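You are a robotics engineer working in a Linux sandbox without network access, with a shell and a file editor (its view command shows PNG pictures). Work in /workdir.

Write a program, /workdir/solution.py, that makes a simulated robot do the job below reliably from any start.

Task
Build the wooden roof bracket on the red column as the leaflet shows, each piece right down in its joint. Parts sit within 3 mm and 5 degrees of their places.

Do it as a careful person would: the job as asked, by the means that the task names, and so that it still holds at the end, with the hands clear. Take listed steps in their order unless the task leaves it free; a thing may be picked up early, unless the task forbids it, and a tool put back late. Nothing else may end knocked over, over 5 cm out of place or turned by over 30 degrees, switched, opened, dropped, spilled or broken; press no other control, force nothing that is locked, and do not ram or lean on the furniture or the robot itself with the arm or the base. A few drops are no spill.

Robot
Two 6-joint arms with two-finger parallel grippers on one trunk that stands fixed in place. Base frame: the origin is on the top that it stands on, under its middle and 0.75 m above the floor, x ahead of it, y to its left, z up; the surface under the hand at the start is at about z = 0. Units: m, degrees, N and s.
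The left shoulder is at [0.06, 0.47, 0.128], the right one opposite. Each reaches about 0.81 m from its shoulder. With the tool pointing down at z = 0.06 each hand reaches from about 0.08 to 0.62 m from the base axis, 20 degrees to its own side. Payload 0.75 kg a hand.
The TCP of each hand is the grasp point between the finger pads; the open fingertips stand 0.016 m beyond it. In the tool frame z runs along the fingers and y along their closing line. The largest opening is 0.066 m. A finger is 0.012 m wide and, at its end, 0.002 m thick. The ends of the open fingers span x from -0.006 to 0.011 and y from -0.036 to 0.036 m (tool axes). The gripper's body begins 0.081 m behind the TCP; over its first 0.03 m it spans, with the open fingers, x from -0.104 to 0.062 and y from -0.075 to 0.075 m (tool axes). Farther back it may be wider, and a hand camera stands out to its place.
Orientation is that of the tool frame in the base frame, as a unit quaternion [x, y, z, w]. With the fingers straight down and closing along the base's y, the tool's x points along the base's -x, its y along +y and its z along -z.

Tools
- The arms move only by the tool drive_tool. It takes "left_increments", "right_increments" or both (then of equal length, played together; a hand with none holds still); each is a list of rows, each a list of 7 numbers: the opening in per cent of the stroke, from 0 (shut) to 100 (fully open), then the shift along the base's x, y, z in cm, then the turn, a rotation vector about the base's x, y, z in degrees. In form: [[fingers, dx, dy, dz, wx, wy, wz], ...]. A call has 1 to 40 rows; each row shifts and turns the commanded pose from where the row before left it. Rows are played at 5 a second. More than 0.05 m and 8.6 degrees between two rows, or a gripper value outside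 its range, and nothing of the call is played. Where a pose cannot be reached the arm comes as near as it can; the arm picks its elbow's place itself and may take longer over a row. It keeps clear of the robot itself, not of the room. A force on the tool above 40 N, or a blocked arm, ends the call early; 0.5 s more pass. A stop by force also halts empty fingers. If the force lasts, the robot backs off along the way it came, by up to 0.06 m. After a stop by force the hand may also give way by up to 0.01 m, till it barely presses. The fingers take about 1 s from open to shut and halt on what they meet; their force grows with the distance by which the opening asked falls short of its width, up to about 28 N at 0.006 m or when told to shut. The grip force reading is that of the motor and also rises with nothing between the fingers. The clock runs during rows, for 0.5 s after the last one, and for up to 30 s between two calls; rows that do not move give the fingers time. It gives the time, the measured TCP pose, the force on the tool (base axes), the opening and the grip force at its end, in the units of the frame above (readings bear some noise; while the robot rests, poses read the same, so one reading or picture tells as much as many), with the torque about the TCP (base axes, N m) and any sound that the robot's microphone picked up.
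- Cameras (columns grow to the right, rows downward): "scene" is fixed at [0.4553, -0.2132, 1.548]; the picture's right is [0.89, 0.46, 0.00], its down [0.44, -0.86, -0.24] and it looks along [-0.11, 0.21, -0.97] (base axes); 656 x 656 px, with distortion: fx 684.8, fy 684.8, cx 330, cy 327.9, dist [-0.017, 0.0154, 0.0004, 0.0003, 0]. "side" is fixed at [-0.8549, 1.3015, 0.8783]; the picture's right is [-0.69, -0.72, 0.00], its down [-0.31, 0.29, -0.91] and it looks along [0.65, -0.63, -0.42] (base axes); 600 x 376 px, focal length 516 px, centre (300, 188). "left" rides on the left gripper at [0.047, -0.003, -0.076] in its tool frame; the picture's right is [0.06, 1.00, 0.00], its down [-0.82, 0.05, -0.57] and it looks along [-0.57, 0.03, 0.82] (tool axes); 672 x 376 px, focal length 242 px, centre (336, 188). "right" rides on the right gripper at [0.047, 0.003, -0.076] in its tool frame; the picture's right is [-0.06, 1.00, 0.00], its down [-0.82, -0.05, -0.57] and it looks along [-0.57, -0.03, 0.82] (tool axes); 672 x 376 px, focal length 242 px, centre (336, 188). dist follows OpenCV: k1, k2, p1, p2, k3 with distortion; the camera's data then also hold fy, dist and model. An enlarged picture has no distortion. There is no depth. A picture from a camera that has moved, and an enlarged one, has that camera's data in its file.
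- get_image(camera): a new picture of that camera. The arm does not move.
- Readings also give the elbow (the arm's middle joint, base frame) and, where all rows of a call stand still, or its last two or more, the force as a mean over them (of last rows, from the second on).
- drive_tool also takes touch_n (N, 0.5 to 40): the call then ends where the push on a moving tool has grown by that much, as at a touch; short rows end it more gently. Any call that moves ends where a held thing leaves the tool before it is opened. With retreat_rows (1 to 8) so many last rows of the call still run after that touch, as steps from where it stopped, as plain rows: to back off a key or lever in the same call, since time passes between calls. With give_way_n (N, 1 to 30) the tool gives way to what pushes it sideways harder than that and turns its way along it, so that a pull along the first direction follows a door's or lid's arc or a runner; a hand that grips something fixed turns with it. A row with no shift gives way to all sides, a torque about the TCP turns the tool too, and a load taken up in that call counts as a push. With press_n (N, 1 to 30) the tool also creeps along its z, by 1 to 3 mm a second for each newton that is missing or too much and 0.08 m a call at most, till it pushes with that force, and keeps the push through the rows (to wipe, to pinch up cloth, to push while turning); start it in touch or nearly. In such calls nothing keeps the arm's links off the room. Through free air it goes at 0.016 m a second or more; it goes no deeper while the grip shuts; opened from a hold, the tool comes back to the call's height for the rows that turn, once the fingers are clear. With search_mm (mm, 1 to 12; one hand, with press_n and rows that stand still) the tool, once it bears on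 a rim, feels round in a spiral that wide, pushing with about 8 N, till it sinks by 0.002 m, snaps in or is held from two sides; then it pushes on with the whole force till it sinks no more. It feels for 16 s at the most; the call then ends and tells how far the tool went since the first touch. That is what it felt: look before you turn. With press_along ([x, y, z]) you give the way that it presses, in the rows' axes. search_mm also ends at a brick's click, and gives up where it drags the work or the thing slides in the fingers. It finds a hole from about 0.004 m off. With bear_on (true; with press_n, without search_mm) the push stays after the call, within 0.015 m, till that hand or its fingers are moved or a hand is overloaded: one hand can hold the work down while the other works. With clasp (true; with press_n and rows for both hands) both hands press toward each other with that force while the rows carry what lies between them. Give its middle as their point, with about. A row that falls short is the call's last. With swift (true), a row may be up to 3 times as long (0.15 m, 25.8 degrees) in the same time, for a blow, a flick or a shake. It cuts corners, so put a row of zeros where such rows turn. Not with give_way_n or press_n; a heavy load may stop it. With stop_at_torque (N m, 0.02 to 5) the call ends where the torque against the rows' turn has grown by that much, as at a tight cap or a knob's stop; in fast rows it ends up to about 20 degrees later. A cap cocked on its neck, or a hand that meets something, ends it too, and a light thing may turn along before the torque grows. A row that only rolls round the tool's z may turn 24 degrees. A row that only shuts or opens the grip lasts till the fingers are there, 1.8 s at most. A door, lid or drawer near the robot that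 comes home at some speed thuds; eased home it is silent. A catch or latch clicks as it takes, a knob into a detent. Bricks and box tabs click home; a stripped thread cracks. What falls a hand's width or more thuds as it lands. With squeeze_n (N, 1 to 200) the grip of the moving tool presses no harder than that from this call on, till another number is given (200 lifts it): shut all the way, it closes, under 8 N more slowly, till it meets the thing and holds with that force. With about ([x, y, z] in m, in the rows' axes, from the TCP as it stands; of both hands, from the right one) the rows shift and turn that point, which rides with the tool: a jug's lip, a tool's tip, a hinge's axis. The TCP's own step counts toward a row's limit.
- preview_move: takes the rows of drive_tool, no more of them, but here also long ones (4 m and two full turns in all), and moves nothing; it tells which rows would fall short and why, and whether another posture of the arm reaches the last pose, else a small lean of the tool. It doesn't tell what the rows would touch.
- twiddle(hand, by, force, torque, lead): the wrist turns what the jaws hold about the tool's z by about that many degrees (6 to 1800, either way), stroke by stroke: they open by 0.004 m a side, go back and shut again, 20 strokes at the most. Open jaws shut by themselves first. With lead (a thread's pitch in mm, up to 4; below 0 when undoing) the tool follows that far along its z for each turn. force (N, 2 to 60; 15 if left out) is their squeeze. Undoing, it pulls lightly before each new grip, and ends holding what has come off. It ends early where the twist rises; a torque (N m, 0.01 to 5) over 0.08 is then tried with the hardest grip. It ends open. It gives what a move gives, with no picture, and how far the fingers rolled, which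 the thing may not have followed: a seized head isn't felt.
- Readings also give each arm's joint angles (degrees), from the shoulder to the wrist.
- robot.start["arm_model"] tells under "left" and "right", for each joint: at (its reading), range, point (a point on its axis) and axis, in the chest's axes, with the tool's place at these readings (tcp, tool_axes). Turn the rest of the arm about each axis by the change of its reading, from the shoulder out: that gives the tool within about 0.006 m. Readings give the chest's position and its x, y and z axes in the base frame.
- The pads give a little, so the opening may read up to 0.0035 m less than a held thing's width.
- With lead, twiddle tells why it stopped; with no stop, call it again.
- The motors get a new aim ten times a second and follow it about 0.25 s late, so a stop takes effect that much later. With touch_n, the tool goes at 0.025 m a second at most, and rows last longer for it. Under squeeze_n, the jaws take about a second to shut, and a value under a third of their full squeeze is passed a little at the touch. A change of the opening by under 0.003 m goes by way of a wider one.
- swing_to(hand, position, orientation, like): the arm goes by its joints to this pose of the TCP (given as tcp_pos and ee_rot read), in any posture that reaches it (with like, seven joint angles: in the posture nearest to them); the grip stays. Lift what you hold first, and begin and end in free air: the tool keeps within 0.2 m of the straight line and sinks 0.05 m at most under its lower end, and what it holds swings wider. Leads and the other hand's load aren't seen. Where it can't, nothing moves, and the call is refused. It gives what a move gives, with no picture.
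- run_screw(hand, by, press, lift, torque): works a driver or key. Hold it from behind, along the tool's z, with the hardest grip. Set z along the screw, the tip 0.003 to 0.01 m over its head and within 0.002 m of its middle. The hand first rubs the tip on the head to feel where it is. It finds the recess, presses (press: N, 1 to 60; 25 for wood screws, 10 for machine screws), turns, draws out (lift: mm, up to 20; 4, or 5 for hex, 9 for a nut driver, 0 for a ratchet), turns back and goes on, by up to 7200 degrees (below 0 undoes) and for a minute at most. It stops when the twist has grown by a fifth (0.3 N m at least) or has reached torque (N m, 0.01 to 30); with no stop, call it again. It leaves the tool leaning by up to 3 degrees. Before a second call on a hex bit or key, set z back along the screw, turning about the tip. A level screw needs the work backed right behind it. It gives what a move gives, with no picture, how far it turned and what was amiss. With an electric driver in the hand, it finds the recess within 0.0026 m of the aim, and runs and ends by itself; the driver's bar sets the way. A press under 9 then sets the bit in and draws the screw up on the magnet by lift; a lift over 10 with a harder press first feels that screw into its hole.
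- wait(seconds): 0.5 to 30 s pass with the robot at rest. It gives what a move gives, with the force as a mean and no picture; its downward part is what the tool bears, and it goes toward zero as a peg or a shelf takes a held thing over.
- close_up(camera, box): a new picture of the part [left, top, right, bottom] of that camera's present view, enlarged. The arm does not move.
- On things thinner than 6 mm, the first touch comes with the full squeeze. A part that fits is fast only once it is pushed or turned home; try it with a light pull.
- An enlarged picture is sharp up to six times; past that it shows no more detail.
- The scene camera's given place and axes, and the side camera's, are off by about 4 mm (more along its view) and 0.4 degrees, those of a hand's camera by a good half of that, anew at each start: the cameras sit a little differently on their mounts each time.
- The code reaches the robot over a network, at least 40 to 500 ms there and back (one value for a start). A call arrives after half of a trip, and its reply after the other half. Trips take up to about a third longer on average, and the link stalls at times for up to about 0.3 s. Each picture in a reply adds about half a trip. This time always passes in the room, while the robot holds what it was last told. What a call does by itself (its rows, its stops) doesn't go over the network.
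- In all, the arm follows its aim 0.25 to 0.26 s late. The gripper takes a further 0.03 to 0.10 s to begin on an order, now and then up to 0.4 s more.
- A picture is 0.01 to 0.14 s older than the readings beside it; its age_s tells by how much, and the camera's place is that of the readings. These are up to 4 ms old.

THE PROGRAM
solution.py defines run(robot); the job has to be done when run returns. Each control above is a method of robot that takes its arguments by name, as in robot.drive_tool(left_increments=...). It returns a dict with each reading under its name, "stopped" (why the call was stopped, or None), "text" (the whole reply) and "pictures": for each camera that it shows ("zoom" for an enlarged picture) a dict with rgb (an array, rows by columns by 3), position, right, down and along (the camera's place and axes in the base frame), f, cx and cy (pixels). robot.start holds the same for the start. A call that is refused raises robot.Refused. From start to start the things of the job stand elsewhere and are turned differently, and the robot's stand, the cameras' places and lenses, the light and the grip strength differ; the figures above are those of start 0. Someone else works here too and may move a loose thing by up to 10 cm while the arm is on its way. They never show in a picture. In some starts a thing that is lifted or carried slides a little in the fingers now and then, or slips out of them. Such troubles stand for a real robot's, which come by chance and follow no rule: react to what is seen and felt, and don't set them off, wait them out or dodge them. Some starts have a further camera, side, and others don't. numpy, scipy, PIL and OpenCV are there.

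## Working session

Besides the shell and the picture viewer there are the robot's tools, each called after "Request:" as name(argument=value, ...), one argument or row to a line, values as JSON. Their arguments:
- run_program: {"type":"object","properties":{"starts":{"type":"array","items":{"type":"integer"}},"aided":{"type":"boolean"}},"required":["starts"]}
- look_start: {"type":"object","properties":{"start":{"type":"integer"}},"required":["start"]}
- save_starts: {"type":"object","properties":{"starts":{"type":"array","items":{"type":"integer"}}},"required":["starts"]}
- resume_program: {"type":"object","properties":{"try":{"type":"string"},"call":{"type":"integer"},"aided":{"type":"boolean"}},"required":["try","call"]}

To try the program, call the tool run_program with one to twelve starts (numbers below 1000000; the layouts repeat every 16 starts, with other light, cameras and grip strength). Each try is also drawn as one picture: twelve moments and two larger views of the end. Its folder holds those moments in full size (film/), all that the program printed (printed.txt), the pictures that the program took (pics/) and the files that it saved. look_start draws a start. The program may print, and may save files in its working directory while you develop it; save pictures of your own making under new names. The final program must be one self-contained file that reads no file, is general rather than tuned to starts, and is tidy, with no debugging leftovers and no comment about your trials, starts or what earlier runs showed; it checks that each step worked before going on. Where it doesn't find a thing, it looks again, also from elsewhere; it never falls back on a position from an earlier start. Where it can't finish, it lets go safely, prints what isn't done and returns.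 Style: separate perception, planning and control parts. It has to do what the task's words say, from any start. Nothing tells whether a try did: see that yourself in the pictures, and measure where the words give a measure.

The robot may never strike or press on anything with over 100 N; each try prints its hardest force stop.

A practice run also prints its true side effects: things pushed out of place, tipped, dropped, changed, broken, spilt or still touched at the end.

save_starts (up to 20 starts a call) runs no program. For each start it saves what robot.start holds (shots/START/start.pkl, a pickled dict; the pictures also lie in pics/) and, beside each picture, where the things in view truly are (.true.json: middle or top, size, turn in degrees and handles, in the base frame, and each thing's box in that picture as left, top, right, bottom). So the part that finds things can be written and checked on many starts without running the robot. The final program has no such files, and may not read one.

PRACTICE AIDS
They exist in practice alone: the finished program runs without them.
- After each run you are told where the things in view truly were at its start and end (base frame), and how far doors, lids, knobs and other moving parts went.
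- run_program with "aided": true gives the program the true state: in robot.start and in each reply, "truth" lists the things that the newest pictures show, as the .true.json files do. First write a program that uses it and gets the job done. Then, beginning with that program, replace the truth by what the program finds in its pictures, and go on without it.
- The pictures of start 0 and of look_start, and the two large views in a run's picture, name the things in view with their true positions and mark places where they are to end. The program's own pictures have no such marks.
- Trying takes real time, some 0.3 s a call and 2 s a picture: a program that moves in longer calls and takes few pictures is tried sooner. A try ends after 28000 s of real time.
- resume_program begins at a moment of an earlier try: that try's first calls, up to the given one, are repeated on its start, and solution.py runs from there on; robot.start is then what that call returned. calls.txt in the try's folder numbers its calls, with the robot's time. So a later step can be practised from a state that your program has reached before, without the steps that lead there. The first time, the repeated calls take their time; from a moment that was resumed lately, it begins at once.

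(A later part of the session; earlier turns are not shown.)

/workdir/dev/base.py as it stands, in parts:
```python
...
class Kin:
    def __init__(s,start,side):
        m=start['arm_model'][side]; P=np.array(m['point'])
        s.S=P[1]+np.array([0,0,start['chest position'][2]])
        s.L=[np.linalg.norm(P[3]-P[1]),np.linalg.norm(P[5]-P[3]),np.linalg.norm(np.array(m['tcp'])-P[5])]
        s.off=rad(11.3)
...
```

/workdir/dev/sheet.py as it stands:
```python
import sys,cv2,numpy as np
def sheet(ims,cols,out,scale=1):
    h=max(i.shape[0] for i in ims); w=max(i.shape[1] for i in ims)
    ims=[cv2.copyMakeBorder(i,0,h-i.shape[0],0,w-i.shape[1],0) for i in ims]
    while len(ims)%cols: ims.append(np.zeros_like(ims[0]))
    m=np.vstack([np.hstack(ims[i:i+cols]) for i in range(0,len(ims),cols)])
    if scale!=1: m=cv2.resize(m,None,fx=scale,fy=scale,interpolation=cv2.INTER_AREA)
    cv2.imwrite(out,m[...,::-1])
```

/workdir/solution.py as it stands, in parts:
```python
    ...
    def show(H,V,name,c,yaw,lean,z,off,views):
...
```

View /tmp/a.png

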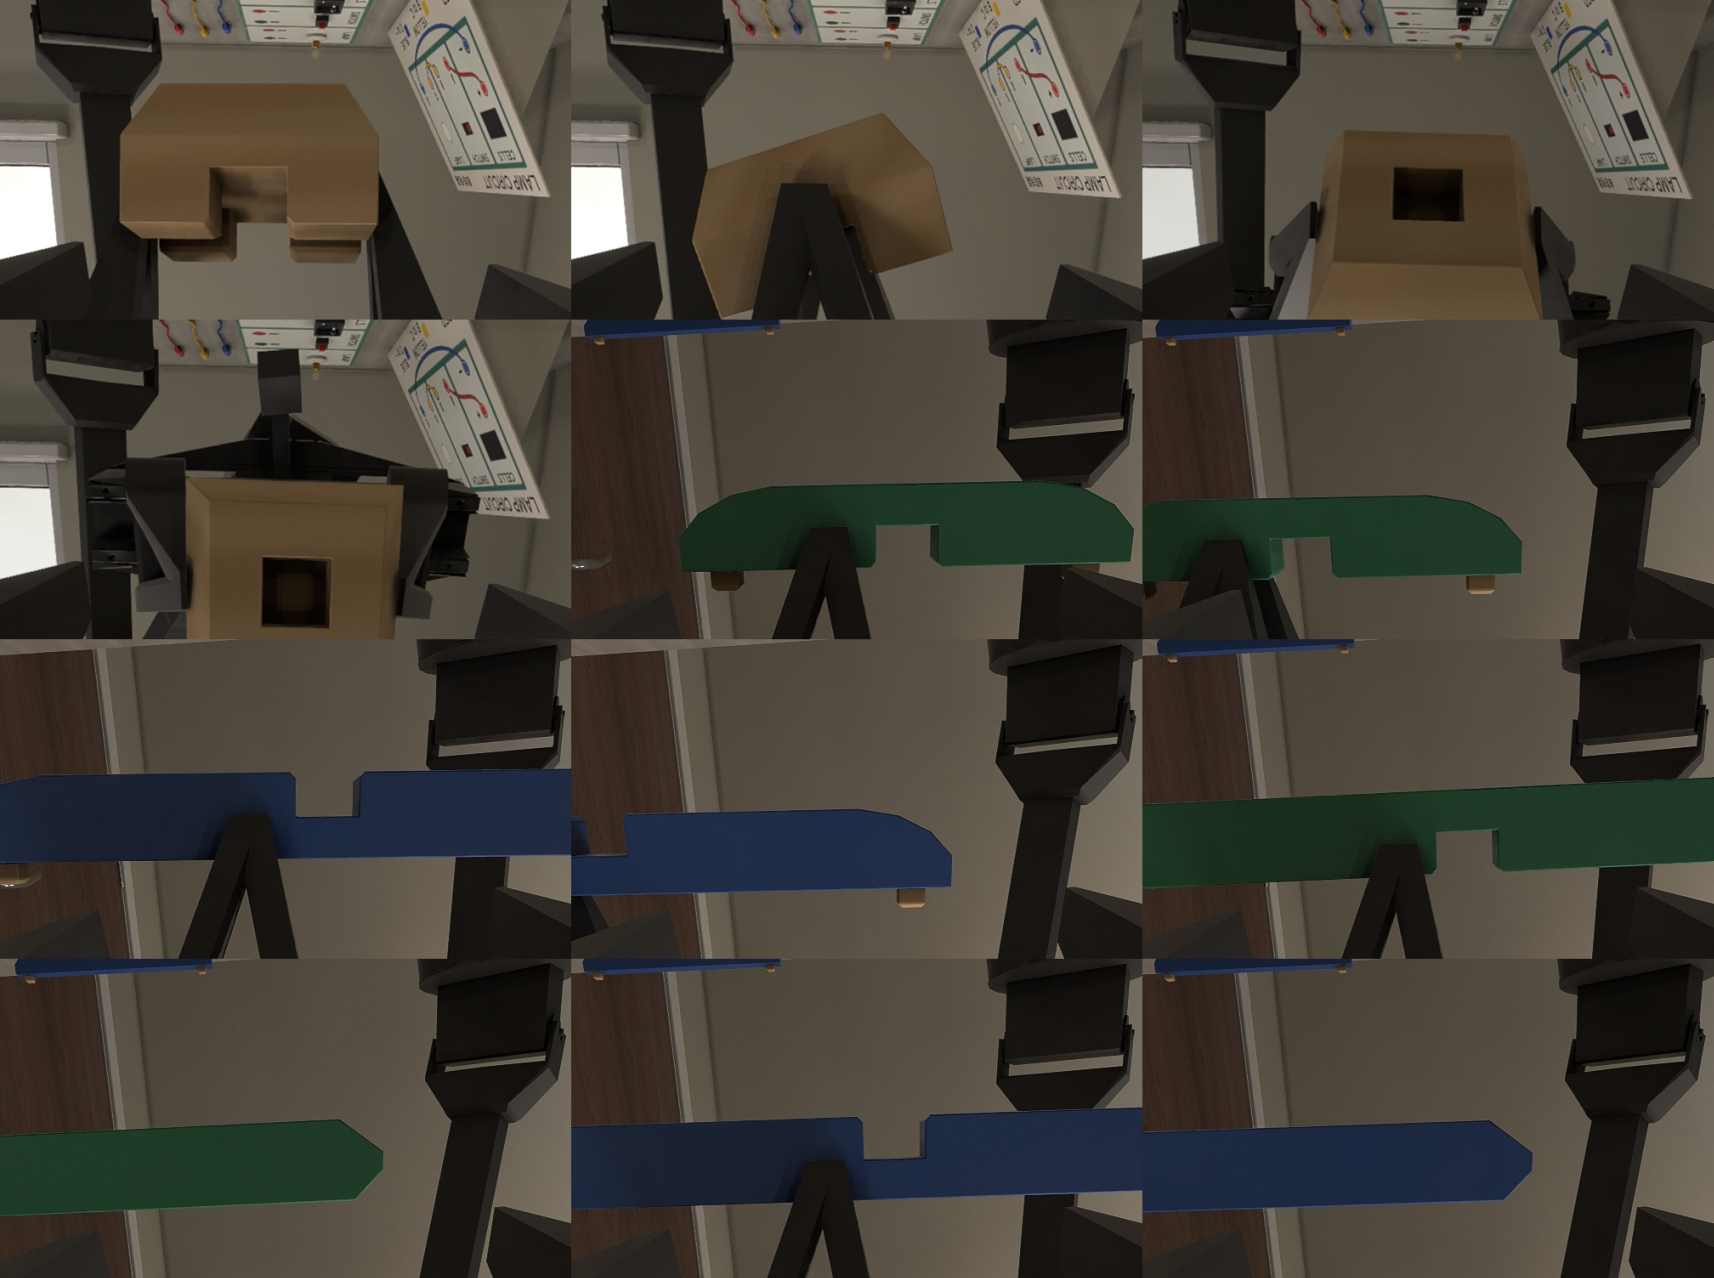

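View /tmp/b.png

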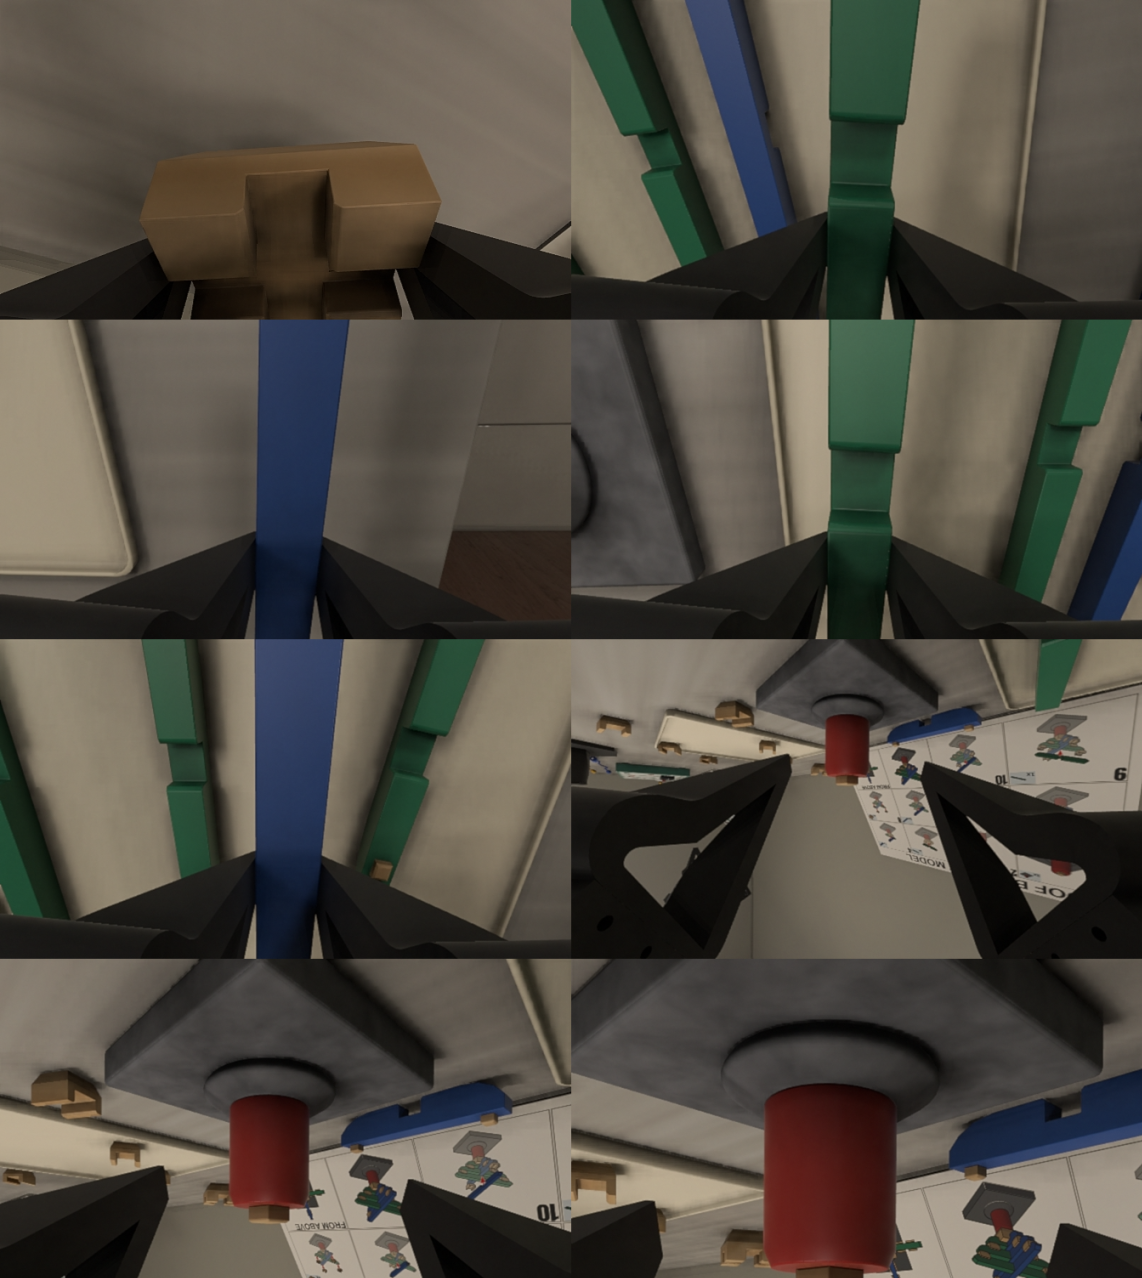

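```bash
mkdir -p /workdir/src; cd /workdir; cat > src/a_geometry.py <<'EOF'
"""Builds the wooden roof bracket on the red column.

Parts of this file:
  geometry    rigid motions, and solid models of the pieces and of the hand
  perception  finds the pieces in pictures and fits their models to the edges seen there
  planning    chooses arm, grasp, viewpoint and path, clear of everything known
  control     moves the arms, makes up for their friction, and works through the leaflet

Lengths are in metres and angles in radians, unless a name or a comment says otherwise.
"""
import itertools
from dataclasses import dataclass

import cv2
import numpy as np
from scipy.spatial import ConvexHull
from scipy.spatial.transform import Rotation

# =============================================================================================
# Geometry
# =============================================================================================

MM = 0.001
DEG = np.pi / 180
UP = np.array([0.0, 0.0, 1.0])
norm = np.linalg.norm


def rot_x(angle):
    c, s = np.cos(angle), np.sin(angle)
    return np.array([[1, 0, 0], [0, c, -s], [0, s, c]])


def rot_y(angle):
    c, s = np.cos(angle), np.sin(angle)
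    return np.array([[c, 0, s], [0, 1, 0], [-s, 0, c]])


def rot_z(angle):
    c, s = np.cos(angle), np.sin(angle)
    return np.array([[c, -s, 0], [s, c, 0], [0, 0, 1]])


def to_matrix(turn):
    return cv2.Rodrigues(np.asarray(turn, float))[0]


def to_turn(matrix):
    return Rotation.from_matrix(matrix).as_rotvec()


def pose(place=(0, 0, 0), axes=None):
    result = np.eye(4)
    result[:3, 3] = place
    if axes is not None:
        result[:3, :3] = axes
    return result


def inverse(frame):
    return pose(-frame[:3, :3].T @ frame[:3, 3], frame[:3, :3].T)


def apply(frame, points):
    return np.asarray(points) @ frame[:3, :3].T + frame[:3, 3]


def shifted(frame, shift):
    return pose(frame[:3, 3] + shift, frame[:3, :3])


def nudged(frame, step):
    """The frame after a shift step[:3] and a turn step[3:], both in its own axes."""
    return frame @ pose(step[:3], to_matrix(step[3:]))


def step_between(first, second):
    """The step for which nudged(first, step) is second."""
    between = inverse(first) @ second
    return np.r_[between[:3, 3], to_turn(between[:3, :3])]


def blend(first, second, share):
    return nudged(first, step_between(first, second) * share)


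def yaw_of(frame):
    return np.arctan2(frame[1, 0], frame[0, 0])


def tilt_of(frame):
    return np.arccos(np.clip(frame[2, 2], -1, 1))


def wrap(angle, period=2 * np.pi):
    return (angle + period / 2) % period - period / 2


def unit(vectors):
    return vectors / np.maximum(norm(vectors, axis=-1, keepdims=True), 1e-12)


NEUTRAL, WOOD, GREEN, BLUE, RED, STONE, BLACK = range(7)


class Solid:
    """A union of convex lumps, each of one colour, with points sampled along its edges."""

    def __init__(self, lumps, spacing=0.7 * MM):
        self.lumps = [np.asarray(corners, float) for corners, _ in lumps]
        self.colours = np.array([colour for _, colour in lumps])
        hulls = [ConvexHull(corners) for corners in self.lumps]
        planes = [np.unique(np.round(hull.equations, 7), axis=0) for hull in hulls]
        self.planes = np.tile([0.0, 0.0, 0.0, -1.0], (len(planes), max(map(len, planes)), 1))
        for padded, own in zip(self.planes, planes):
            padded[:len(own)] = own
        self.corners = np.vstack(self.lumps)
        self.low, self.high = self.corners.min(0), self.corners.max(0)
        self.middle = (self.low + self.high) / 2
        self.radius = norm(self.corners - self.middle, axis=1).max()
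        self.spacing = spacing
        if spacing:
            self._sample_edges(hulls)

    def gap(self, points):
        """About how far each point is outside the solid; negative inside."""
        heights = np.einsum('lfk,nk->nlf', self.planes[..., :3], points) + self.planes[..., 3]
        return heights.max(2).min(1)

    def cast(self, origin, rays):
        """For each ray: how many of its lengths lie before the solid, and the colour met."""
        rate = np.einsum('lfk,nk->nlf', self.planes[..., :3], rays)
        height = self.planes[..., :3] @ origin + self.planes[..., 3]
        crossing = -height / np.where(np.abs(rate) < 1e-12, 1e-12, rate)
        enter = np.where(rate <= -1e-12, crossing, 0.0).max(2)
        leave = np.where(rate > -1e-12, crossing, np.inf).min(2)
        depth = np.where(enter < leave, enter, np.inf)
        return depth.min(1), self.colours[depth.argmin(1)]

    def _sample_edges(self, hulls):
        rows = []
        for hull, colour in zip(hulls, self.colours):
            for facet, neighbours in enumerate(hull.neighbors):
                for corner, other in enumerate(neighbours):
                    faces = hull.equations[[facet, other], :3]
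                    if other < facet or faces[0] @ faces[1] > 0.9999:
                        continue
                    start, end = hull.points[np.delete(hull.simplices[facet], corner)]
                    count = max(1, int(norm(end - start) / self.spacing))
                    points = start + np.outer((np.arange(count) + 0.5) / count, end - start)
                    common = np.r_[unit(end - start), faces.ravel(), colour, len(rows)]
                    rows.append(np.c_[points, np.tile(common, (count, 1)), np.arange(count)])
        rows = np.vstack(rows)
        points, first, second = rows[:, :3], rows[:, 6:9], rows[:, 9:12]
        cosine = np.sum(first * second, axis=1, keepdims=True)
        outside = np.ones(len(rows), bool)
        for this, that in ((first, second), (second, first)):
            over_face = points + 2e-5 * this - 2e-4 * unit(that - cosine * this)
            past_edge = points - 1e-5 * this + 2e-4 * unit(that - cosine * this)
            outside &= (self.gap(over_face) > 0) & (self.gap(past_edge) > 0)
        rows = rows[outside]
        self.points, self.tangents = rows[:, :3], rows[:, 3:6]
        self.faces = rows[:, 6:12].reshape(-1, 2, 3)
        self.edge_colours, self.edge_ids, self.edge_ranks = rows[:, 12:].astype(int).T


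def square(side, z, x=0.0):
    return [(x + i * side / 2, j * side / 2, z) for i in (-1, 1) for j in (-1, 1)]


def ring(radius, z, count=32):
    angles = np.arange(count) * 2 * np.pi / count
    return [(radius * np.cos(angle), radius * np.sin(angle), z) for angle in angles]


def box(xs, ys, zs):
    return list(itertools.product(xs, ys, zs))


def solid_from_mm(lumps, **options):
    return Solid([(np.array(corners) * MM, colour) for corners, colour in lumps], **options)
EOF
cat > dev/parts_param.py <<'EOF'
import sys; sys.path.insert(0,'/workdir/src')
from a_geometry import *
PAR=dict(slot=17.,ch=1.2,
 s_w=28.,s_foot=22.,s_sh=7.,s_fl=11.,s_h=20.,
 l_w=56.,l_foot=42.,l_sh=12.,l_fl=20.,l_h=33.,l_ch=1.2,l_slot=17.,
 b_w=16.,b_h=22.,b_n=11.,b_slot=17.,b_ch=1.2,L1=62.,L2=100.,L3=122.,
 a1=25.,a2=14.5,a2z=2.,a3=6.,a3z=6.5,a4z=13.,peg=8.,peg_h=6.,peg_ch=1.2,peg_in=11.,
 e1=12.,e1z=9.,e2=8.,e2z=14.,
 c_w=130.,c_h=20.,c_r=20.,c_top=86.,c_rr=2.5,c_rz=3.,c_z0=28.,c_pr=34.,c_pz=23.,ten=16.,ten_top=94.,ten_ch=1.5)
def build(name,P=PAR):
    g=type('P',(),P)
    def peg(side,z0,z1,ch,x=0): return (square(side,z0,x)+square(side,z1-ch,x)+square(side-2*ch,z1,x),WOOD)
    if name=='small':
        w=g.s_w/2; i=g.slot/2
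        l=[(square(g.s_foot,0)+square(g.s_w,g.s_sh)+square(g.s_w,g.s_fl),WOOD)]
        for s in (-1,1): l.append((box((-w,w),(s*i,s*w),(g.s_fl,g.s_h-g.ch))+box((-w,w),(s*(i+g.ch),s*w),(g.s_h,)),WOOD))
    elif name=='large':
        w=g.l_w/2; i=g.l_slot/2
        l=[(square(g.l_foot,0)+square(g.l_w,g.l_sh)+square(g.l_w,g.l_fl),WOOD)]
        for s in (-1,1):
            for t in (-1,1): l.append((box((t*i,t*w),(s*i,s*w),(g.l_fl,g.l_h-g.l_ch))+box((t*(i+g.l_ch),t*w),(s*(i+g.l_ch),s*w),(g.l_h,)),WOOD))
    elif name=='col':
        l=[(square(g.c_w,0)+square(g.c_w,g.c_h),STONE),(ring(g.c_pr,g.c_h)+ring(g.c_pr,g.c_pz)+ring(g.c_r+2,g.c_z0),STONE),(ring(g.c_r,g.c_z0)+ring(g.c_r,g.c_top-g.c_rz)+ring(g.c_r-g.c_rr,g.c_top),RED),peg(g.ten,g.c_top,g.ten_top,g.ten_ch)]
    else:
        col=GREEN if name[0]=='g' else BLUE; t=int(name[1]); L=P['L%d'%t]; h=g.b_h; i=g.b_slot/2; c=g.b_ch
        end=[(L-g.a1,0),(L-g.a2,g.a2z),(L-g.a3,g.a3z),(L,g.a4z),(L,h)] if t<3 else [(L-g.e1,0),(L,g.e1z),(L,g.e2z),(L-g.e2,h)]
        inner=[(i,0),(i,h-c),(i+c,h)] if col==GREEN else [(i+c,0),(i,c),(i,h)]
        y=(-g.b_w/2,g.b_w/2)
        l=[([(s*x,yy,z) for x,z in end+inner for yy in y],col) for s in (-1,1)]
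        l.append((box((-i,i),y,(0,g.b_n) if col==GREEN else (g.b_n,h)),col))
        if t<3: l+=[peg(g.peg,h,h+g.peg_h,g.peg_ch,s*(L-g.peg_in)) for s in (-1,1)]
    return solid_from_mm(l)
EOF
cat > src/c_tracker.py <<'EOF'
from a_geometry import *

# =============================================================================================
# Perception: pictures, and the fit of solid models to their edges
# =============================================================================================

# Each paint as log(red / green), log(blue / green), with the table's grey at zero.
PAINTS = [(NEUTRAL, 0.0, 0.0), (NEUTRAL, 0.01, -0.10), (NEUTRAL, -0.06, 0.12),
          (WOOD, 0.17, -0.30), (GREEN, -0.55, -0.18), (BLUE, -0.35, 0.50), (RED, 0.80, 0.0)]


def tints(rgb):
    logs = np.log(cv2.GaussianBlur(rgb.astype(np.float32), (0, 0), 0.8) + 8)
    return np.dstack([logs[..., 0] - logs[..., 1], logs[..., 2] - logs[..., 1]])


class Picture:
    """A pinhole picture. Pixel i covers the coordinates from i to i + 1."""

    def __init__(self, data, grey=None):
        self.f, self.centre = data['f'], np.array([data['cx'], data['cy']])
        self.rgb = np.asarray(data['rgb'])
        self.size = np.array(self.rgb.shape[1::-1])
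        axes = np.column_stack([data['right'], data['down'], data['along']])
        self.camera = pose(data['position'], Rotation.from_matrix(axes).as_matrix())
        self.smooth = cv2.GaussianBlur(self.rgb.astype(np.float32), (0, 0), 0.7)
        self.tints = tints(self.rgb)
        self.grey = self._commonest_tint() if grey is None else grey
        self._paints = None

    def _commonest_tint(self):
        light = self.smooth.mean(2)
        tint = self.tints[light > 0.8 * np.percentile(light, 60)][::7]
        return np.median(tint, axis=0)

    def paint(self, colour):
        """How surely each pixel shows that colour, from 0 to 1."""
        if self._paints is None:
            tint = self.tints - self.grey.astype(np.float32)
            costs = np.array([(tint[..., 0] - a) ** 2 + (tint[..., 1] - b) ** 2 for _, a, b in PAINTS])
            odds = np.exp((costs.min(0) - costs) / 0.015)
            odds /= odds.sum(0)
            self._paints = {name: own for (name, _, _), own in zip(PAINTS, odds)}
        return self._paints[colour]

    def project(self, points, camera=None):
        """Pixels and depths of points, seen from the given pose of the camera."""
        local = apply(inverse(self.camera if camera is None else camera), points)
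        depth = np.maximum(local[..., 2], 1e-4)
        return local[..., :2] / depth[..., None] * self.f + self.centre, depth

    def rays(self, pixels, camera=None):
        flat = (np.asarray(pixels, float) - self.centre) / self.f
        local = np.concatenate([flat, np.ones(flat.shape[:-1] + (1,))], axis=-1)
        return local @ (self.camera if camera is None else camera)[:3, :3].T

    def on_level(self, pixels, z, camera=None):
        """The points at height z that these pixels show."""
        origin = (self.camera if camera is None else camera)[:3, 3]
        rays = self.rays(pixels, camera)
        return origin + rays * ((z - origin[2]) / np.minimum(rays[..., 2:], -1e-3))

    def contains(self, pixels, margin=0):
        return np.all((pixels > margin) & (pixels < self.size - margin), axis=-1)


def sample(image, pixels):
    at = (pixels - 0.5).astype(np.float32)
    return cv2.remap(image, at[..., 0], at[..., 1], cv2.INTER_LINEAR, borderMode=cv2.BORDER_REPLICATE)


class Body:
    """A frame whose pose is estimated, perhaps carried by another and perhaps with a shape."""

    def __init__(self, local, solid=None, carrier=None):
        self.local, self.solid, self.carrier = local.copy(), solid, carrier

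    @property
    def world(self):
        return self.local if self.carrier is None else self.carrier.world @ self.local

    def chain(self):
        return [self] + (self.carrier.chain() if self.carrier else [])


def first_hits(origin, rays, bodies):
    """For each ray: how many of its lengths lie before the first body, its colour, its index."""
    depth, colour = np.full(len(rays), np.inf), np.full(len(rays), NEUTRAL)
    which = np.full(len(rays), -1)
    directions = unit(rays)
    for index, body in enumerate(bodies):
        back = inverse(body.world)
        towards = apply(body.world, body.solid.middle) - origin
        near = np.nonzero(towards @ towards - (directions @ towards) ** 2 < body.solid.radius ** 2)[0]
        if len(near):
            hit, paint = body.solid.cast(apply(back, origin), rays[near] @ back[:3, :3].T)
            nearer = hit < depth[near]
            depth[near[nearer]], colour[near[nearer]], which[near[nearer]] = hit[nearer], paint[nearer], index
    return depth, colour, which


class Outline:
    """Points on the edges that a camera should see of some bodies."""

    def __init__(self, picture, camera, bodies, screens, stride):
        origin = camera[:3, 3]
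        columns = []
        for index, body in enumerate(bodies):
            solid, world = body.solid, body.world
            facing = np.einsum('nfk,nk->nf', solid.faces, unit(apply(inverse(world), origin) - solid.points))
            sharp = np.sum(solid.faces[:, 0] * solid.faces[:, 1], axis=1) < 0.85
            rim = facing.min(1) <= 0
            points = apply(world, solid.points)
            pixels, depth = picture.project(points, camera)
            along = picture.project(points + solid.tangents @ world[:3, :3].T * solid.spacing, camera)[0] - pixels
            every = np.maximum(1, np.round(stride / np.maximum(norm(along, axis=1), 0.05))).astype(int)
            keep = (facing.max(1) > 0) & (rim | sharp) & (depth > 0.02) & picture.contains(pixels, 4)
            keep &= (solid.edge_ranks % every == np.minimum(every // 2, 2)) & (rim | (solid.edge_colours != STONE))
            normal = unit(along[keep, ::-1] * [1, -1])
            outward = solid.faces[keep].sum(1) @ world[:3, :3].T
            back_face = solid.faces[np.nonzero(keep)[0], facing[keep].argmin(1)] @ world[:3, :3].T
            outward = np.where(rim[keep, None], unit(outward) + 0.01 * back_face, outward)
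            side = picture.project(points[keep] + 1e-4 * outward, camera)[0] - pixels[keep]
            normal *= np.where(np.sum(side * normal, axis=1) < 0, -1, 1)[:, None]
            columns.append((np.full(keep.sum(), index), solid.points[keep], points[keep], pixels[keep], normal,
                            rim[keep], solid.edge_colours[keep], solid.edge_ids[keep] + 1000 * index))
        owner, local, points, pixels, normal, rim, colour, edge = map(np.concatenate, zip(*columns))
        rays = points - origin
        depth = first_hits(origin, rays, list(bodies) + list(screens))[0]
        keep = (1 - depth) * norm(rays, axis=1) < 0.4 * MM
        behind = np.full(len(keep), -1)
        probe = keep & rim
        outer_rays = picture.rays(pixels[probe] + 2.0 * normal[probe], camera)
        behind[probe] = first_hits(origin, outer_rays, bodies)[1]
        self.bodies, self.owner, self.local = bodies, owner[keep], local[keep]
        self.normal, self.colour, self.edge = normal[keep], colour[keep], edge[keep]
        self.border = (rim & (behind != colour))[keep]

    def __len__(self):
        return len(self.owner)

    def points(self):
        worlds = np.array([body.world for body in self.bodies])[self.owner]
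        return np.einsum('nij,nj->ni', worlds[:, :3, :3], self.local) + worlds[:, :3, 3]


def colour_steps(picture, outline, pixels, reach):
    """Offsets along the normals to where each edge's colour ends, and which were found."""
    width = 3 if reach < 10 else 5
    steps = np.arange(-reach - width, reach + width + 1.0)
    lines = pixels[:, None] + steps[None, :, None] * outline.normal[:, None]
    profile = np.zeros(lines.shape[:2], np.float32)
    for colour in (WOOD, GREEN, BLUE, RED):
        own = outline.border & (outline.colour == colour)
        if own.any():
            profile[own] = sample(picture.paint(colour), lines[own])
    kernel = np.r_[np.ones(width), 0, -np.ones(width)][None] / width
    drop = cv2.filter2D(profile, -1, kernel)[:, width:-width]
    steps = steps[width:-width]
    best = np.argmax(drop * (1 - 0.4 * (steps / reach) ** 2), axis=1)
    return steps[best], drop[np.arange(len(best)), best] > 0.45


def contrast_steps(picture, outline, pixels, reach):
    """Offsets along the normals to the nearest clear edge in the picture, and which were found."""
    steps = np.arange(-reach - 1, reach + 1.01, 0.5)
    lines = pixels[:, None] + steps[None, :, None] * outline.normal[:, None]
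    along = outline.normal[:, None, ::-1] * [1, -1]
    profile = sum(sample(picture.smooth, lines + side * along) for side in (-2, -1, 0, 1, 2)) / 5
    slope = norm(profile[:, 2:] - profile[:, :-2], axis=2)
    inner = slope[:, 1:-1]
    peaks = (inner >= slope[:, :-2]) & (inner > slope[:, 2:])
    steps = steps[2:-2]
    best = np.argmax(peaks * np.sqrt(inner) * np.exp(-0.5 * (steps / (0.7 * reach)) ** 2), axis=1)
    rows = np.arange(len(best))
    before, peak, after = (slope[rows, best + i] for i in range(3))
    refined = steps[best] + 0.25 * (before - after) / np.minimum(before - 2 * peak + after, -1e-6)
    clear = peak > 1.2 + 0.012 * profile.mean((1, 2)) + 1.3 * slope.min(1)
    return refined, peaks[rows, best] & clear


@dataclass
class Fit:
    """How well a picture bears out the bodies' edges, as counts for each body."""
    expected: dict
    found: dict

    def share(self, *bodies):
        return sum(self.found[b] for b in bodies) / max(1, sum(self.expected[b] for b in bodies))


COARSE = ((24, True), (24, True), (12, True), (6, True), (3, False), (2, False), (2, False))
MEDIUM = COARSE[2:]


class Estimate:
    """The poses of some bodies with their joint covariance: a Kalman filter on edges."""

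    def __init__(self):
        self.bodies, self.covariance = [], np.zeros((0, 0))

    def _span(self, body):
        first = 6 * self.bodies.index(body)
        return slice(first, first + 6)

    def loosen(self, body, shift, turn):
        """Adds to the doubt about a body's pose; shift and turn are in its own axes."""
        if body not in self.bodies:
            self.bodies.append(body)
            self.covariance = np.pad(self.covariance, (0, 6))
        span = self._span(body)
        spread = np.r_[np.broadcast_to(shift, 3), np.broadcast_to(turn, 3)]
        self.covariance[span, span] += np.diag(spread ** 2 + 1e-14)

    def snapshot(self):
        return [body.local.copy() for body in self.bodies], self.covariance.copy()

    def restore(self, snapshot):
        for body, local in zip(self.bodies, snapshot[0]):
            body.local = local.copy()
        self.covariance = snapshot[1].copy()

    def _jacobian(self, points, gradients, body):
        """How gradients . points changes with the poses, for points that ride on the body."""
        rows = np.zeros((len(points), len(self.covariance)))
        for link in body.chain():
            if link in self.bodies:
                world = link.world
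                gradient = gradients @ world[:3, :3]
                rows[:, self._span(link)] = np.c_[gradient, np.cross(apply(inverse(world), points), gradient)]
        return rows

    def doubt(self, body, other):
        """Standard deviation of the body's place relative to the other, along the base's axes."""
        points = np.tile(body.world[:3, 3], (3, 1))
        rows = self._jacobian(points, np.eye(3), body) - self._jacobian(points, np.eye(3), other)
        return np.sqrt(np.diag(rows @ self.covariance @ rows.T))

    def update(self, views, bodies, stages=MEDIUM):
        """Fits the bodies to views, each (picture, camera body, bodies that only hide things)."""
        prior = [body.local.copy() for body in self.bodies]
        prior_weight = np.linalg.inv(self.covariance)
        fit = Fit(dict.fromkeys(bodies, 0), dict.fromkeys(bodies, 0))
        weight, last = prior_weight, None
        for stage in stages:
            reach, by_colour = stage
            if stage != last:
                outlines = [Outline(picture, camera.world, bodies, screens, 8 if by_colour else 5)
                            for picture, camera, screens in views]
            last = stage
            terms = [self._measure(picture, camera, outline, reach, by_colour)
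                     for (picture, camera, _), outline in zip(views, outlines) if len(outline)]
            if not terms:
                break
            rows, offsets, weights, owner, expected = map(np.concatenate, zip(*terms))
            moved = np.concatenate([step_between(old, body.local) for old, body in zip(prior, self.bodies)])
            step = np.zeros(len(moved))
            for scale in np.geomspace(reach / 2, max(0.6, reach / 6), 4):
                trust = weights / (1 + ((offsets - rows @ step) / scale) ** 2) ** 2
                weight = prior_weight + rows.T @ (rows * trust[:, None])
                step = np.linalg.solve(weight, rows.T @ (trust * offsets) - prior_weight @ moved)
            for body in self.bodies:
                body.local = nudged(body.local, step[self._span(body)])
            good = np.abs(offsets - rows @ step) < (2.5 if by_colour else 1.2)
            for index, body in enumerate(bodies):
                fit.expected[body] = int(np.sum(expected == index))
                fit.found[body] = int(np.sum(good & (owner == index)))
        self.covariance = np.linalg.inv(weight)
        return fit

    def _measure(self, picture, camera, outline, reach, by_colour):
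        points, world = outline.points(), camera.world
        pixels, depth = picture.project(points, world)
        offsets, found = (colour_steps if by_colour else contrast_steps)(picture, outline, pixels, reach)
        usable = outline.border & (outline.colour != STONE) if by_colour else np.ones(len(outline), bool)
        points, depth, normal, owner = points[found], depth[found], outline.normal[found], outline.owner[found]
        inward = -np.sum(normal * (pixels[found] - picture.centre), axis=1) / picture.f
        gradients = np.c_[normal, inward] @ world[:3, :3].T * (picture.f / depth)[:, None]
        rows = -self._jacobian(points, gradients, camera)
        for index in np.unique(owner):
            own = owner == index
            rows[own] += self._jacobian(points[own], gradients[own], outline.bodies[index])
        # The points of one edge share its errors, so that a long edge counts for little more than a short one.
        _, edge, count = np.unique(outline.edge[found], return_inverse=True, return_counts=True)
        slack = np.where(outline.colour[found] == STONE, 0.4, np.where(outline.border[found], 0.06, 0.12)) * MM
        shared = (slack * picture.f / depth) ** 2 + (1.0 if by_colour else 0.15) ** 2
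        weights = 1 / (0.4 ** 2 + shared * count[edge] / 2)
        return rows, offsets[found], weights, owner, outline.owner[usable]
EOF
cat > dev/viz.py <<'EOF'
import sys; sys.path.insert(0,'/workdir/src'); sys.path.insert(0,'/workdir/dev')
from c_tracker import *
from sheet import sheet
def overlay(picture,cam,bodies,screens=(),k=2,gain=1.3):
    im=np.clip(cv2.resize(picture.rgb,None,fx=k,fy=k,interpolation=cv2.INTER_CUBIC)*gain,0,255).astype(np.uint8)
    o=Outline(picture,cam,bodies,screens,5)
    if len(o):
        px,_=picture.project(o.points(),cam); off,f=contrast_steps(picture,o,px,2)
        for p,ff,of in zip(px,f,off):
            c=(0,255,255) if ff and abs(of)<1.2 else (255,0,255)
            cv2.circle(im,(int((p[0]*k-.5)*8),int((p[1]*k-.5)*8)),8 if k>1 else 4,c,-1,cv2.LINE_AA,3)
    return im
EOF
cat > dev/fitgeo.py <<'EOF'
from viz import *
from parts_param import *
import pickle,time
A=pickle.load(open('/workdir/runs/007_start0/pics.pkl','rb')); B=pickle.load(open('/workdir/runs/009_start0/pics.pkl','rb')); C=pickle.load(open('/workdir/runs/006_start0/pics.pkl','rb'))
def T(p,yaw=0,lean=0): return pose(p,rot_z(yaw*DEG)@rot_y(-lean*DEG))
# (picture, solid, initial pose)
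items=[]
for i in (1,3,5): items.append((C[i],'small',T((.324,-.384,0),-44)))
for i in (7,9): items.append((C[i],'large',T((.597,-.267,0),28)))
items.append((C[11],'col',T((.341,.118,0),1))); items.append((C[10],'col',T((.341,.118,0),1)))
for i in (40,41): items.append((B[i],'col',T((.341,.118,0),1)))
for i in (15,17,19): items.append((C[i],'g1',T((.337,.46,.004),-9)))
X=np.array([.25,-.06,.27])
for i,(yw,le) in zip((5,7,9,11),((90,0),(0,0),(90,45),(90,85))): items.append((A[i],'small',T(X,yw,le)@pose((0.003,0,-.034))))
X=np.array([.22,-.06,.27])
for i,(yw,le) in zip((4,6,8,10),((90,0),(0,0),(90,60),(90,100))): items.append((B[i],'large',T(X,yw,le)@pose((0,0,0),rot_y(15*DEG))@pose((0,0,-.027))))
X=np.array([.2,.09,.22])
for i,nm,dx in ((15,'g1',.025),(17,'g1',.075),(22,'b2',.025),(24,'b2',.11),(29,'g3',.025),(31,'g3',.13),(36,'b3',.025),(38,'b3',.13)): items.append((B[i],nm,T(X+[dx-.027,0,-.026])))
S={}
out=[];res=[]
for rec,nm,T0 in items:
    S.setdefault(nm,build(nm))
    pic=Picture(rec[4],np.array([0.07,-0.1])); cam=Body(pic.camera); 
    best=None
    for d in [(0,0)]+[(a,b) for a in (-1,0,1) for b in (-1,0,1) if a or b]:
        b=Body(shifted(T0,pic.camera[:3,:2]@np.array(d)*0.009),S[nm]); e=Estimate(); e.loosen(b,0.01,4*DEG)
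        t=time.time(); fit=e.update([(pic,cam,[])],[b],((40,True),(40,True))+COARSE); t=time.time()-t
        if best is None or fit.found[b]>best[0]: best=(fit.found[b],fit.expected[b],b,t)
    print(nm,best[0],best[1],'%.2f'%best[3]); out.append(overlay(pic,cam.world,[best[2]],k=1)); res.append((rec[4],nm,best[2].local))
pickle.dump(res,open('/tmp/geo.pkl','wb'))
sheet(out,4,'/tmp/a.png',0.62)
EOF
cd dev; time python3 fitgeo.py
```

```text
small 347 351 0.02
small 376 398 0.02
small 323 360 0.05
large 396 549 0.03
large 374 586 0.08
col 161 623 0.07
col 150 259 0.04
col 114 302 0.05
col 88 305 0.05
g1 198 228 0.04
g1 232 422 0.03
g1 253 320 0.03
small 116 262 0.02
small 145 304 0.02
small 197 309 0.04
small 86 200 0.04
large 381 462 0.04
large 204 346 0.03
large 132 270 0.03
large 242 263 0.03
g1 267 314 0.04
g1 220 271 0.03
b2 238 261 0.03
b2 170 207 0.03
g3 273 367 0.03
g3 159 159 0.06
b3 229 244 0.03
b3 163 163 0.04
real	0m11.467s
user	0m10.044s
sys	0m0.623s
```

View /tmp/a.png

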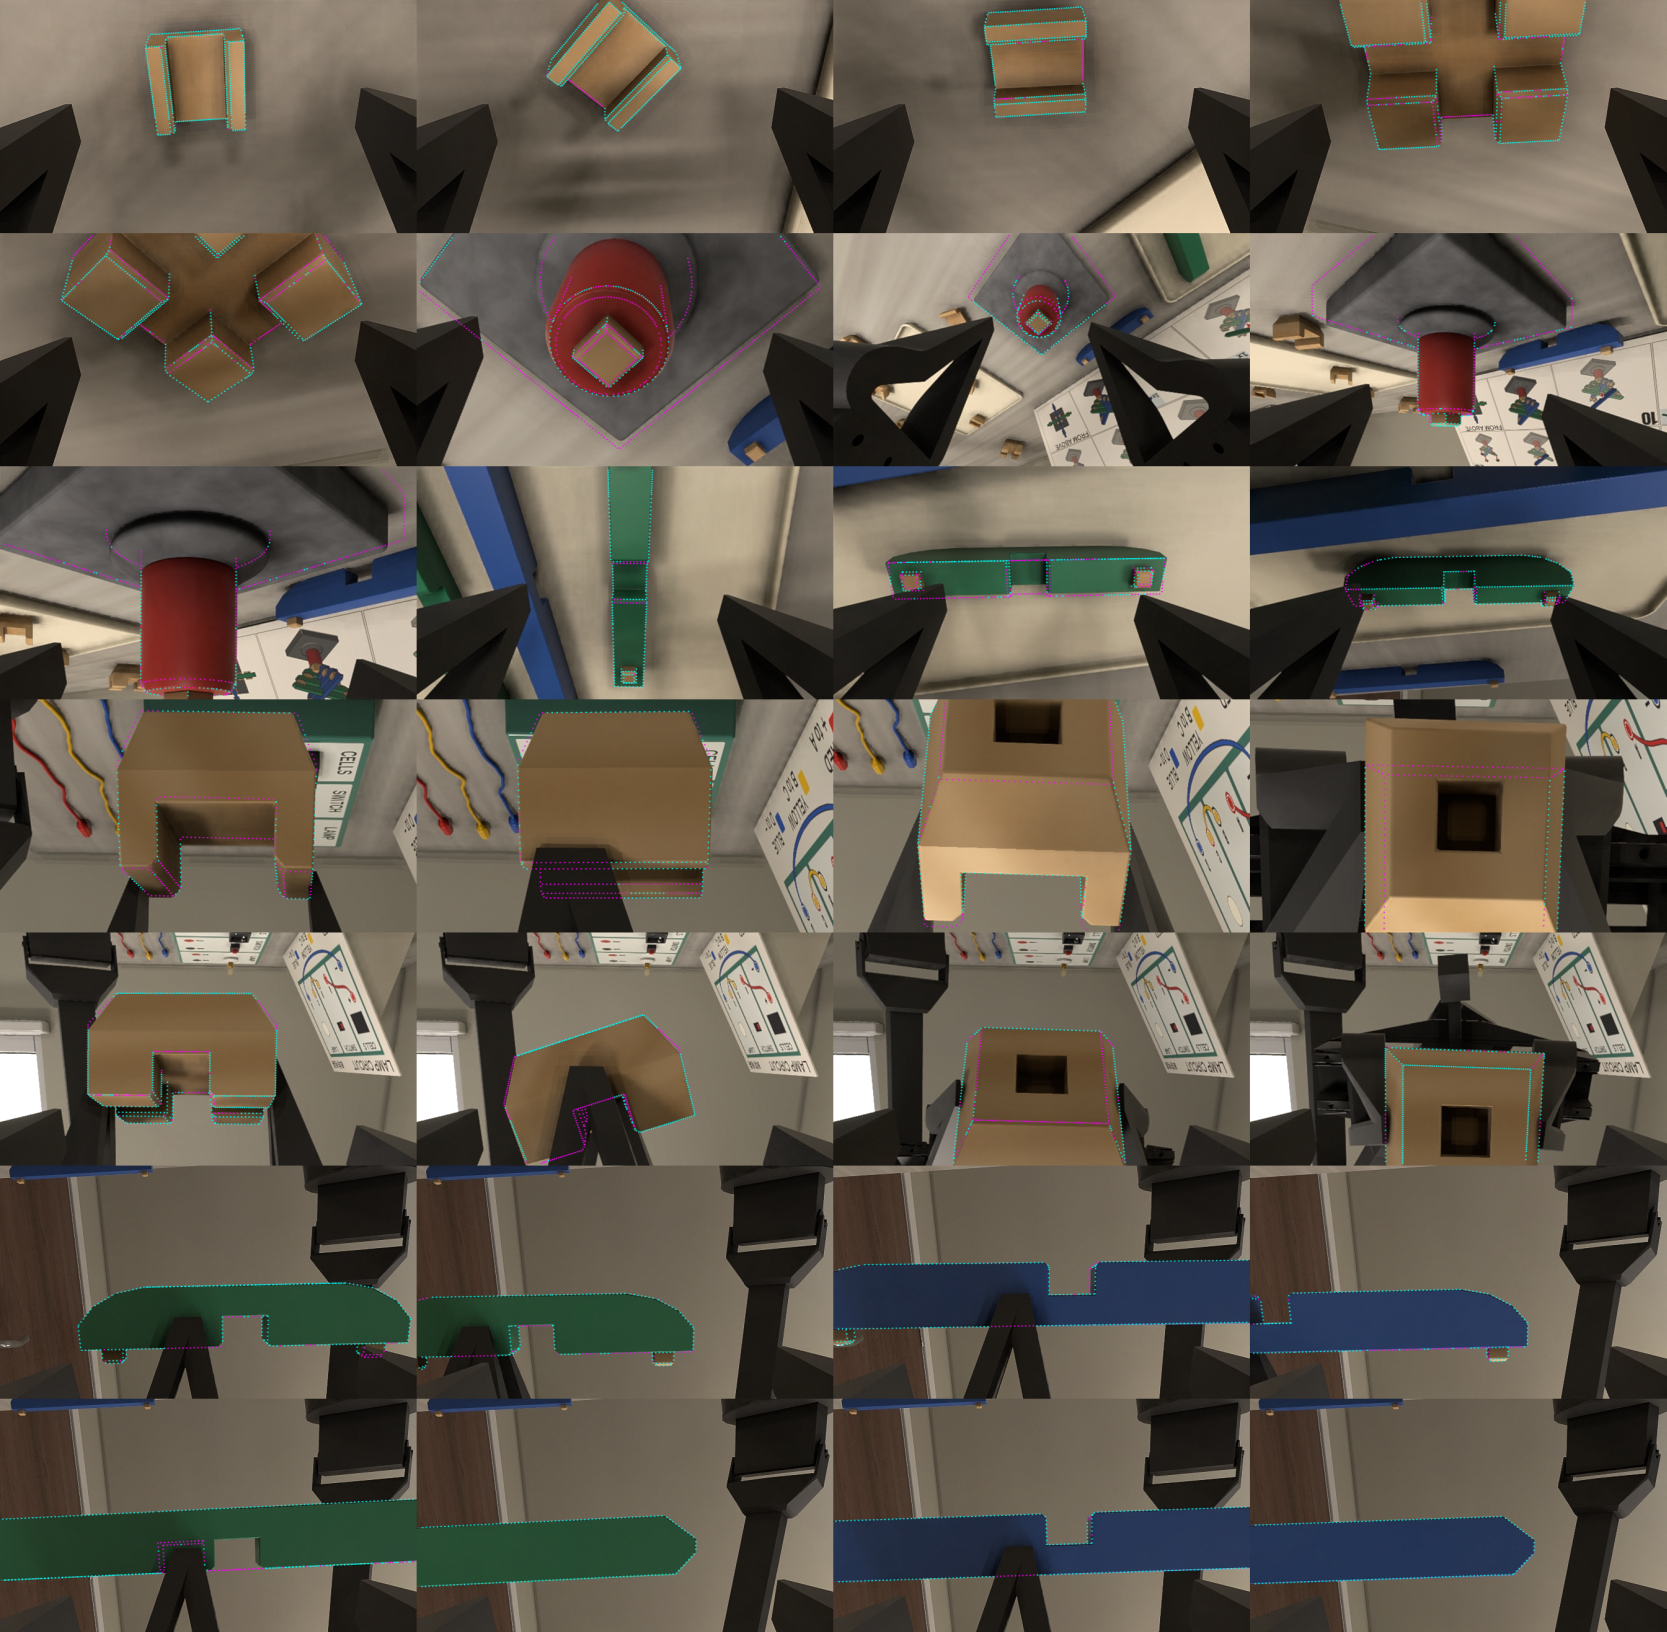

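```bash
cd /workdir/dev; cat > bundle.py <<'EOF'
from viz import *
from parts_param import *
import pickle,sys
from scipy.spatial import cKDTree
res=pickle.load(open('/tmp/geo.pkl','rb'))
res=[r for i,r in enumerate(res) if i not in (15,24)]
P=dict(PAR); P.update(c_h=16,c_z0=24,c_pz=19,c_rr=1.5,c_rz=2)
fixed={'s_w','l_w','L1','L3','c_w','ten_top','c_rz'}
keys=[k for k in P if k not in fixed]
pics=[Picture(r[0],np.array([0.07,-0.1])) for r in res]; poses=[r[2] for r in res]
sched=[10,8,6,5,4,3,3,2,2,2,2]
for it,reach0 in enumerate(sched):
    S={n:build(n,P) for n in set(r[1] for r in res)}
    D={}
    for n in S:
        D[n]={}
        feat=lambda s:np.c_[s.points,s.faces.sum(1)*0.01]
        for k in keys:
            Q=dict(P); Q[k]+=0.02; s2=build(n,Q)
            if s2.corners.shape==S[n].corners.shape and np.allclose(s2.corners,S[n].corners): continue
            j=cKDTree(feat(s2)).query(feat(S[n]))[1]; d=s2.points[j]-S[n].points
            d-=s2.tangents[j]*np.sum(d*s2.tangents[j],1)[:,None]; d/=0.02
            d[norm(d,axis=1)>0.003]=0; D[n][k]=d
    N=len(keys)+6*len(res); rows=[];offs=[];W=[]
    for i,(pic,r) in enumerate(zip(pics,res)):
        n=r[1]; b=Body(poses[i],S[n]); o=Outline(pic,pic.camera,[b],[],4); X=o.points(); px,dep=pic.project(X)
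        reach=reach0 if n=='col' else max(2,min(reach0,4))
        off,f=contrast_steps(pic,o,px,reach)
        g=np.c_[o.normal,-np.sum(o.normal*(px-pic.centre),1)/pic.f]@pic.camera[:3,:3].T*(pic.f/dep)[:,None]@poses[i][:3,:3]
        J=np.zeros((len(o),N)); J[:,len(keys)+6*i:len(keys)+6*i+6]=np.c_[g,np.cross(o.local,g)]
        idx=cKDTree(S[n].points).query(o.local)[1]
        for k,d in D[n].items(): J[:,keys.index(k)]=np.sum(d[idx]*g,1)
        rows.append(J[f]);offs.append(off[f]);W.append(np.c_[np.where(o.border[f],1,0.3),np.full(f.sum(),reach/4)])
    J=np.vstack(rows);r_=np.concatenate(offs);W=np.vstack(W); st=np.zeros(N)
    pr=np.r_[np.full(len(keys),1/1.0**2),np.tile([1/.01**2]*3+[1/.05**2]*3,len(res))]
    for _ in range(5):
        w=W[:,0]/(1+((r_-J@st)/W[:,1]/1.3)**2)**2; H=J.T@(J*w[:,None])+np.diag(pr); st=np.linalg.solve(H,J.T@(w*r_))
    for k,v in zip(keys,st): P[k]+=v
    poses=[nudged(T,st[len(keys)+6*i:][:6]) for i,T in enumerate(poses)]
    print(it,len(r_),np.median(abs(r_-J@st)))
sd=np.sqrt(np.diag(np.linalg.inv(H)))
print(' '.join(f'{k}={P[k]:.2f}({s:.2f})' for k,s in zip(keys,sd)))
pickle.dump((P,poses),open('/tmp/geo2.pkl','wb'))
S={n:build(n,P) for n in S}
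sheet([overlay(pics[i],pics[i].camera,[Body(poses[i],S[res[i][1]])],k=1) for i in (5,6,7,8,10,12,3,19)],2,'/tmp/a.png')
EOF
time python3 bundle.py
```

```text
0 10300 0.2658917875636943
1 10150 0.2576286856090233
2 10104 0.25590578098184186
3 10061 0.2554902756187233
4 10070 0.25325277018884096
5 10061 0.2234243920913
6 9937 0.22471543976905536
7 9901 0.1913456293044065
8 9807 0.19540585947504124
9 9907 0.19097530099803633
10 9801 0.1936727531428118
slot=16.82(0.03) ch=1.32(0.02) s_foot=21.08(0.04) s_sh=7.89(0.05) s_fl=11.95(0.03) s_h=19.97(0.03) l_foot=41.88(0.06) l_sh=14.09(0.07) l_fl=20.88(0.06) l_h=32.93(0.05) l_ch=1.40(0.03) l_slot=16.71(0.03) b_w=15.69(0.07) b_h=21.74(0.03) b_n=10.99(0.05) b_slot=16.88(0.06) b_ch=1.31(0.07) L2=99.92(0.16) a1=25.80(0.28) a2=15.03(0.28) a2z=2.03(0.10) a3=5.98(0.20) a3z=6.54(0.14) a4z=13.08(0.10) peg=7.92(0.06) peg_h=6.18(0.06) peg_ch=1.11(0.07) peg_in=10.93(0.05) e1=12.17(0.14) e1z=9.06(0.11) e2=7.97(0.15) e2z=13.84(0.15) c_h=17.85(0.20) c_r=19.93(0.05) c_top=85.54(0.10) c_rr=0.73(0.05) c_z0=24.00(1.00) c_pr=34.22(0.47) c_pz=22.46(0.78) ten=16.21(0.08) ten_ch=1.34(0.07)
real	1m33.592s
user	1m33.991s
sys	0m1.262s
```

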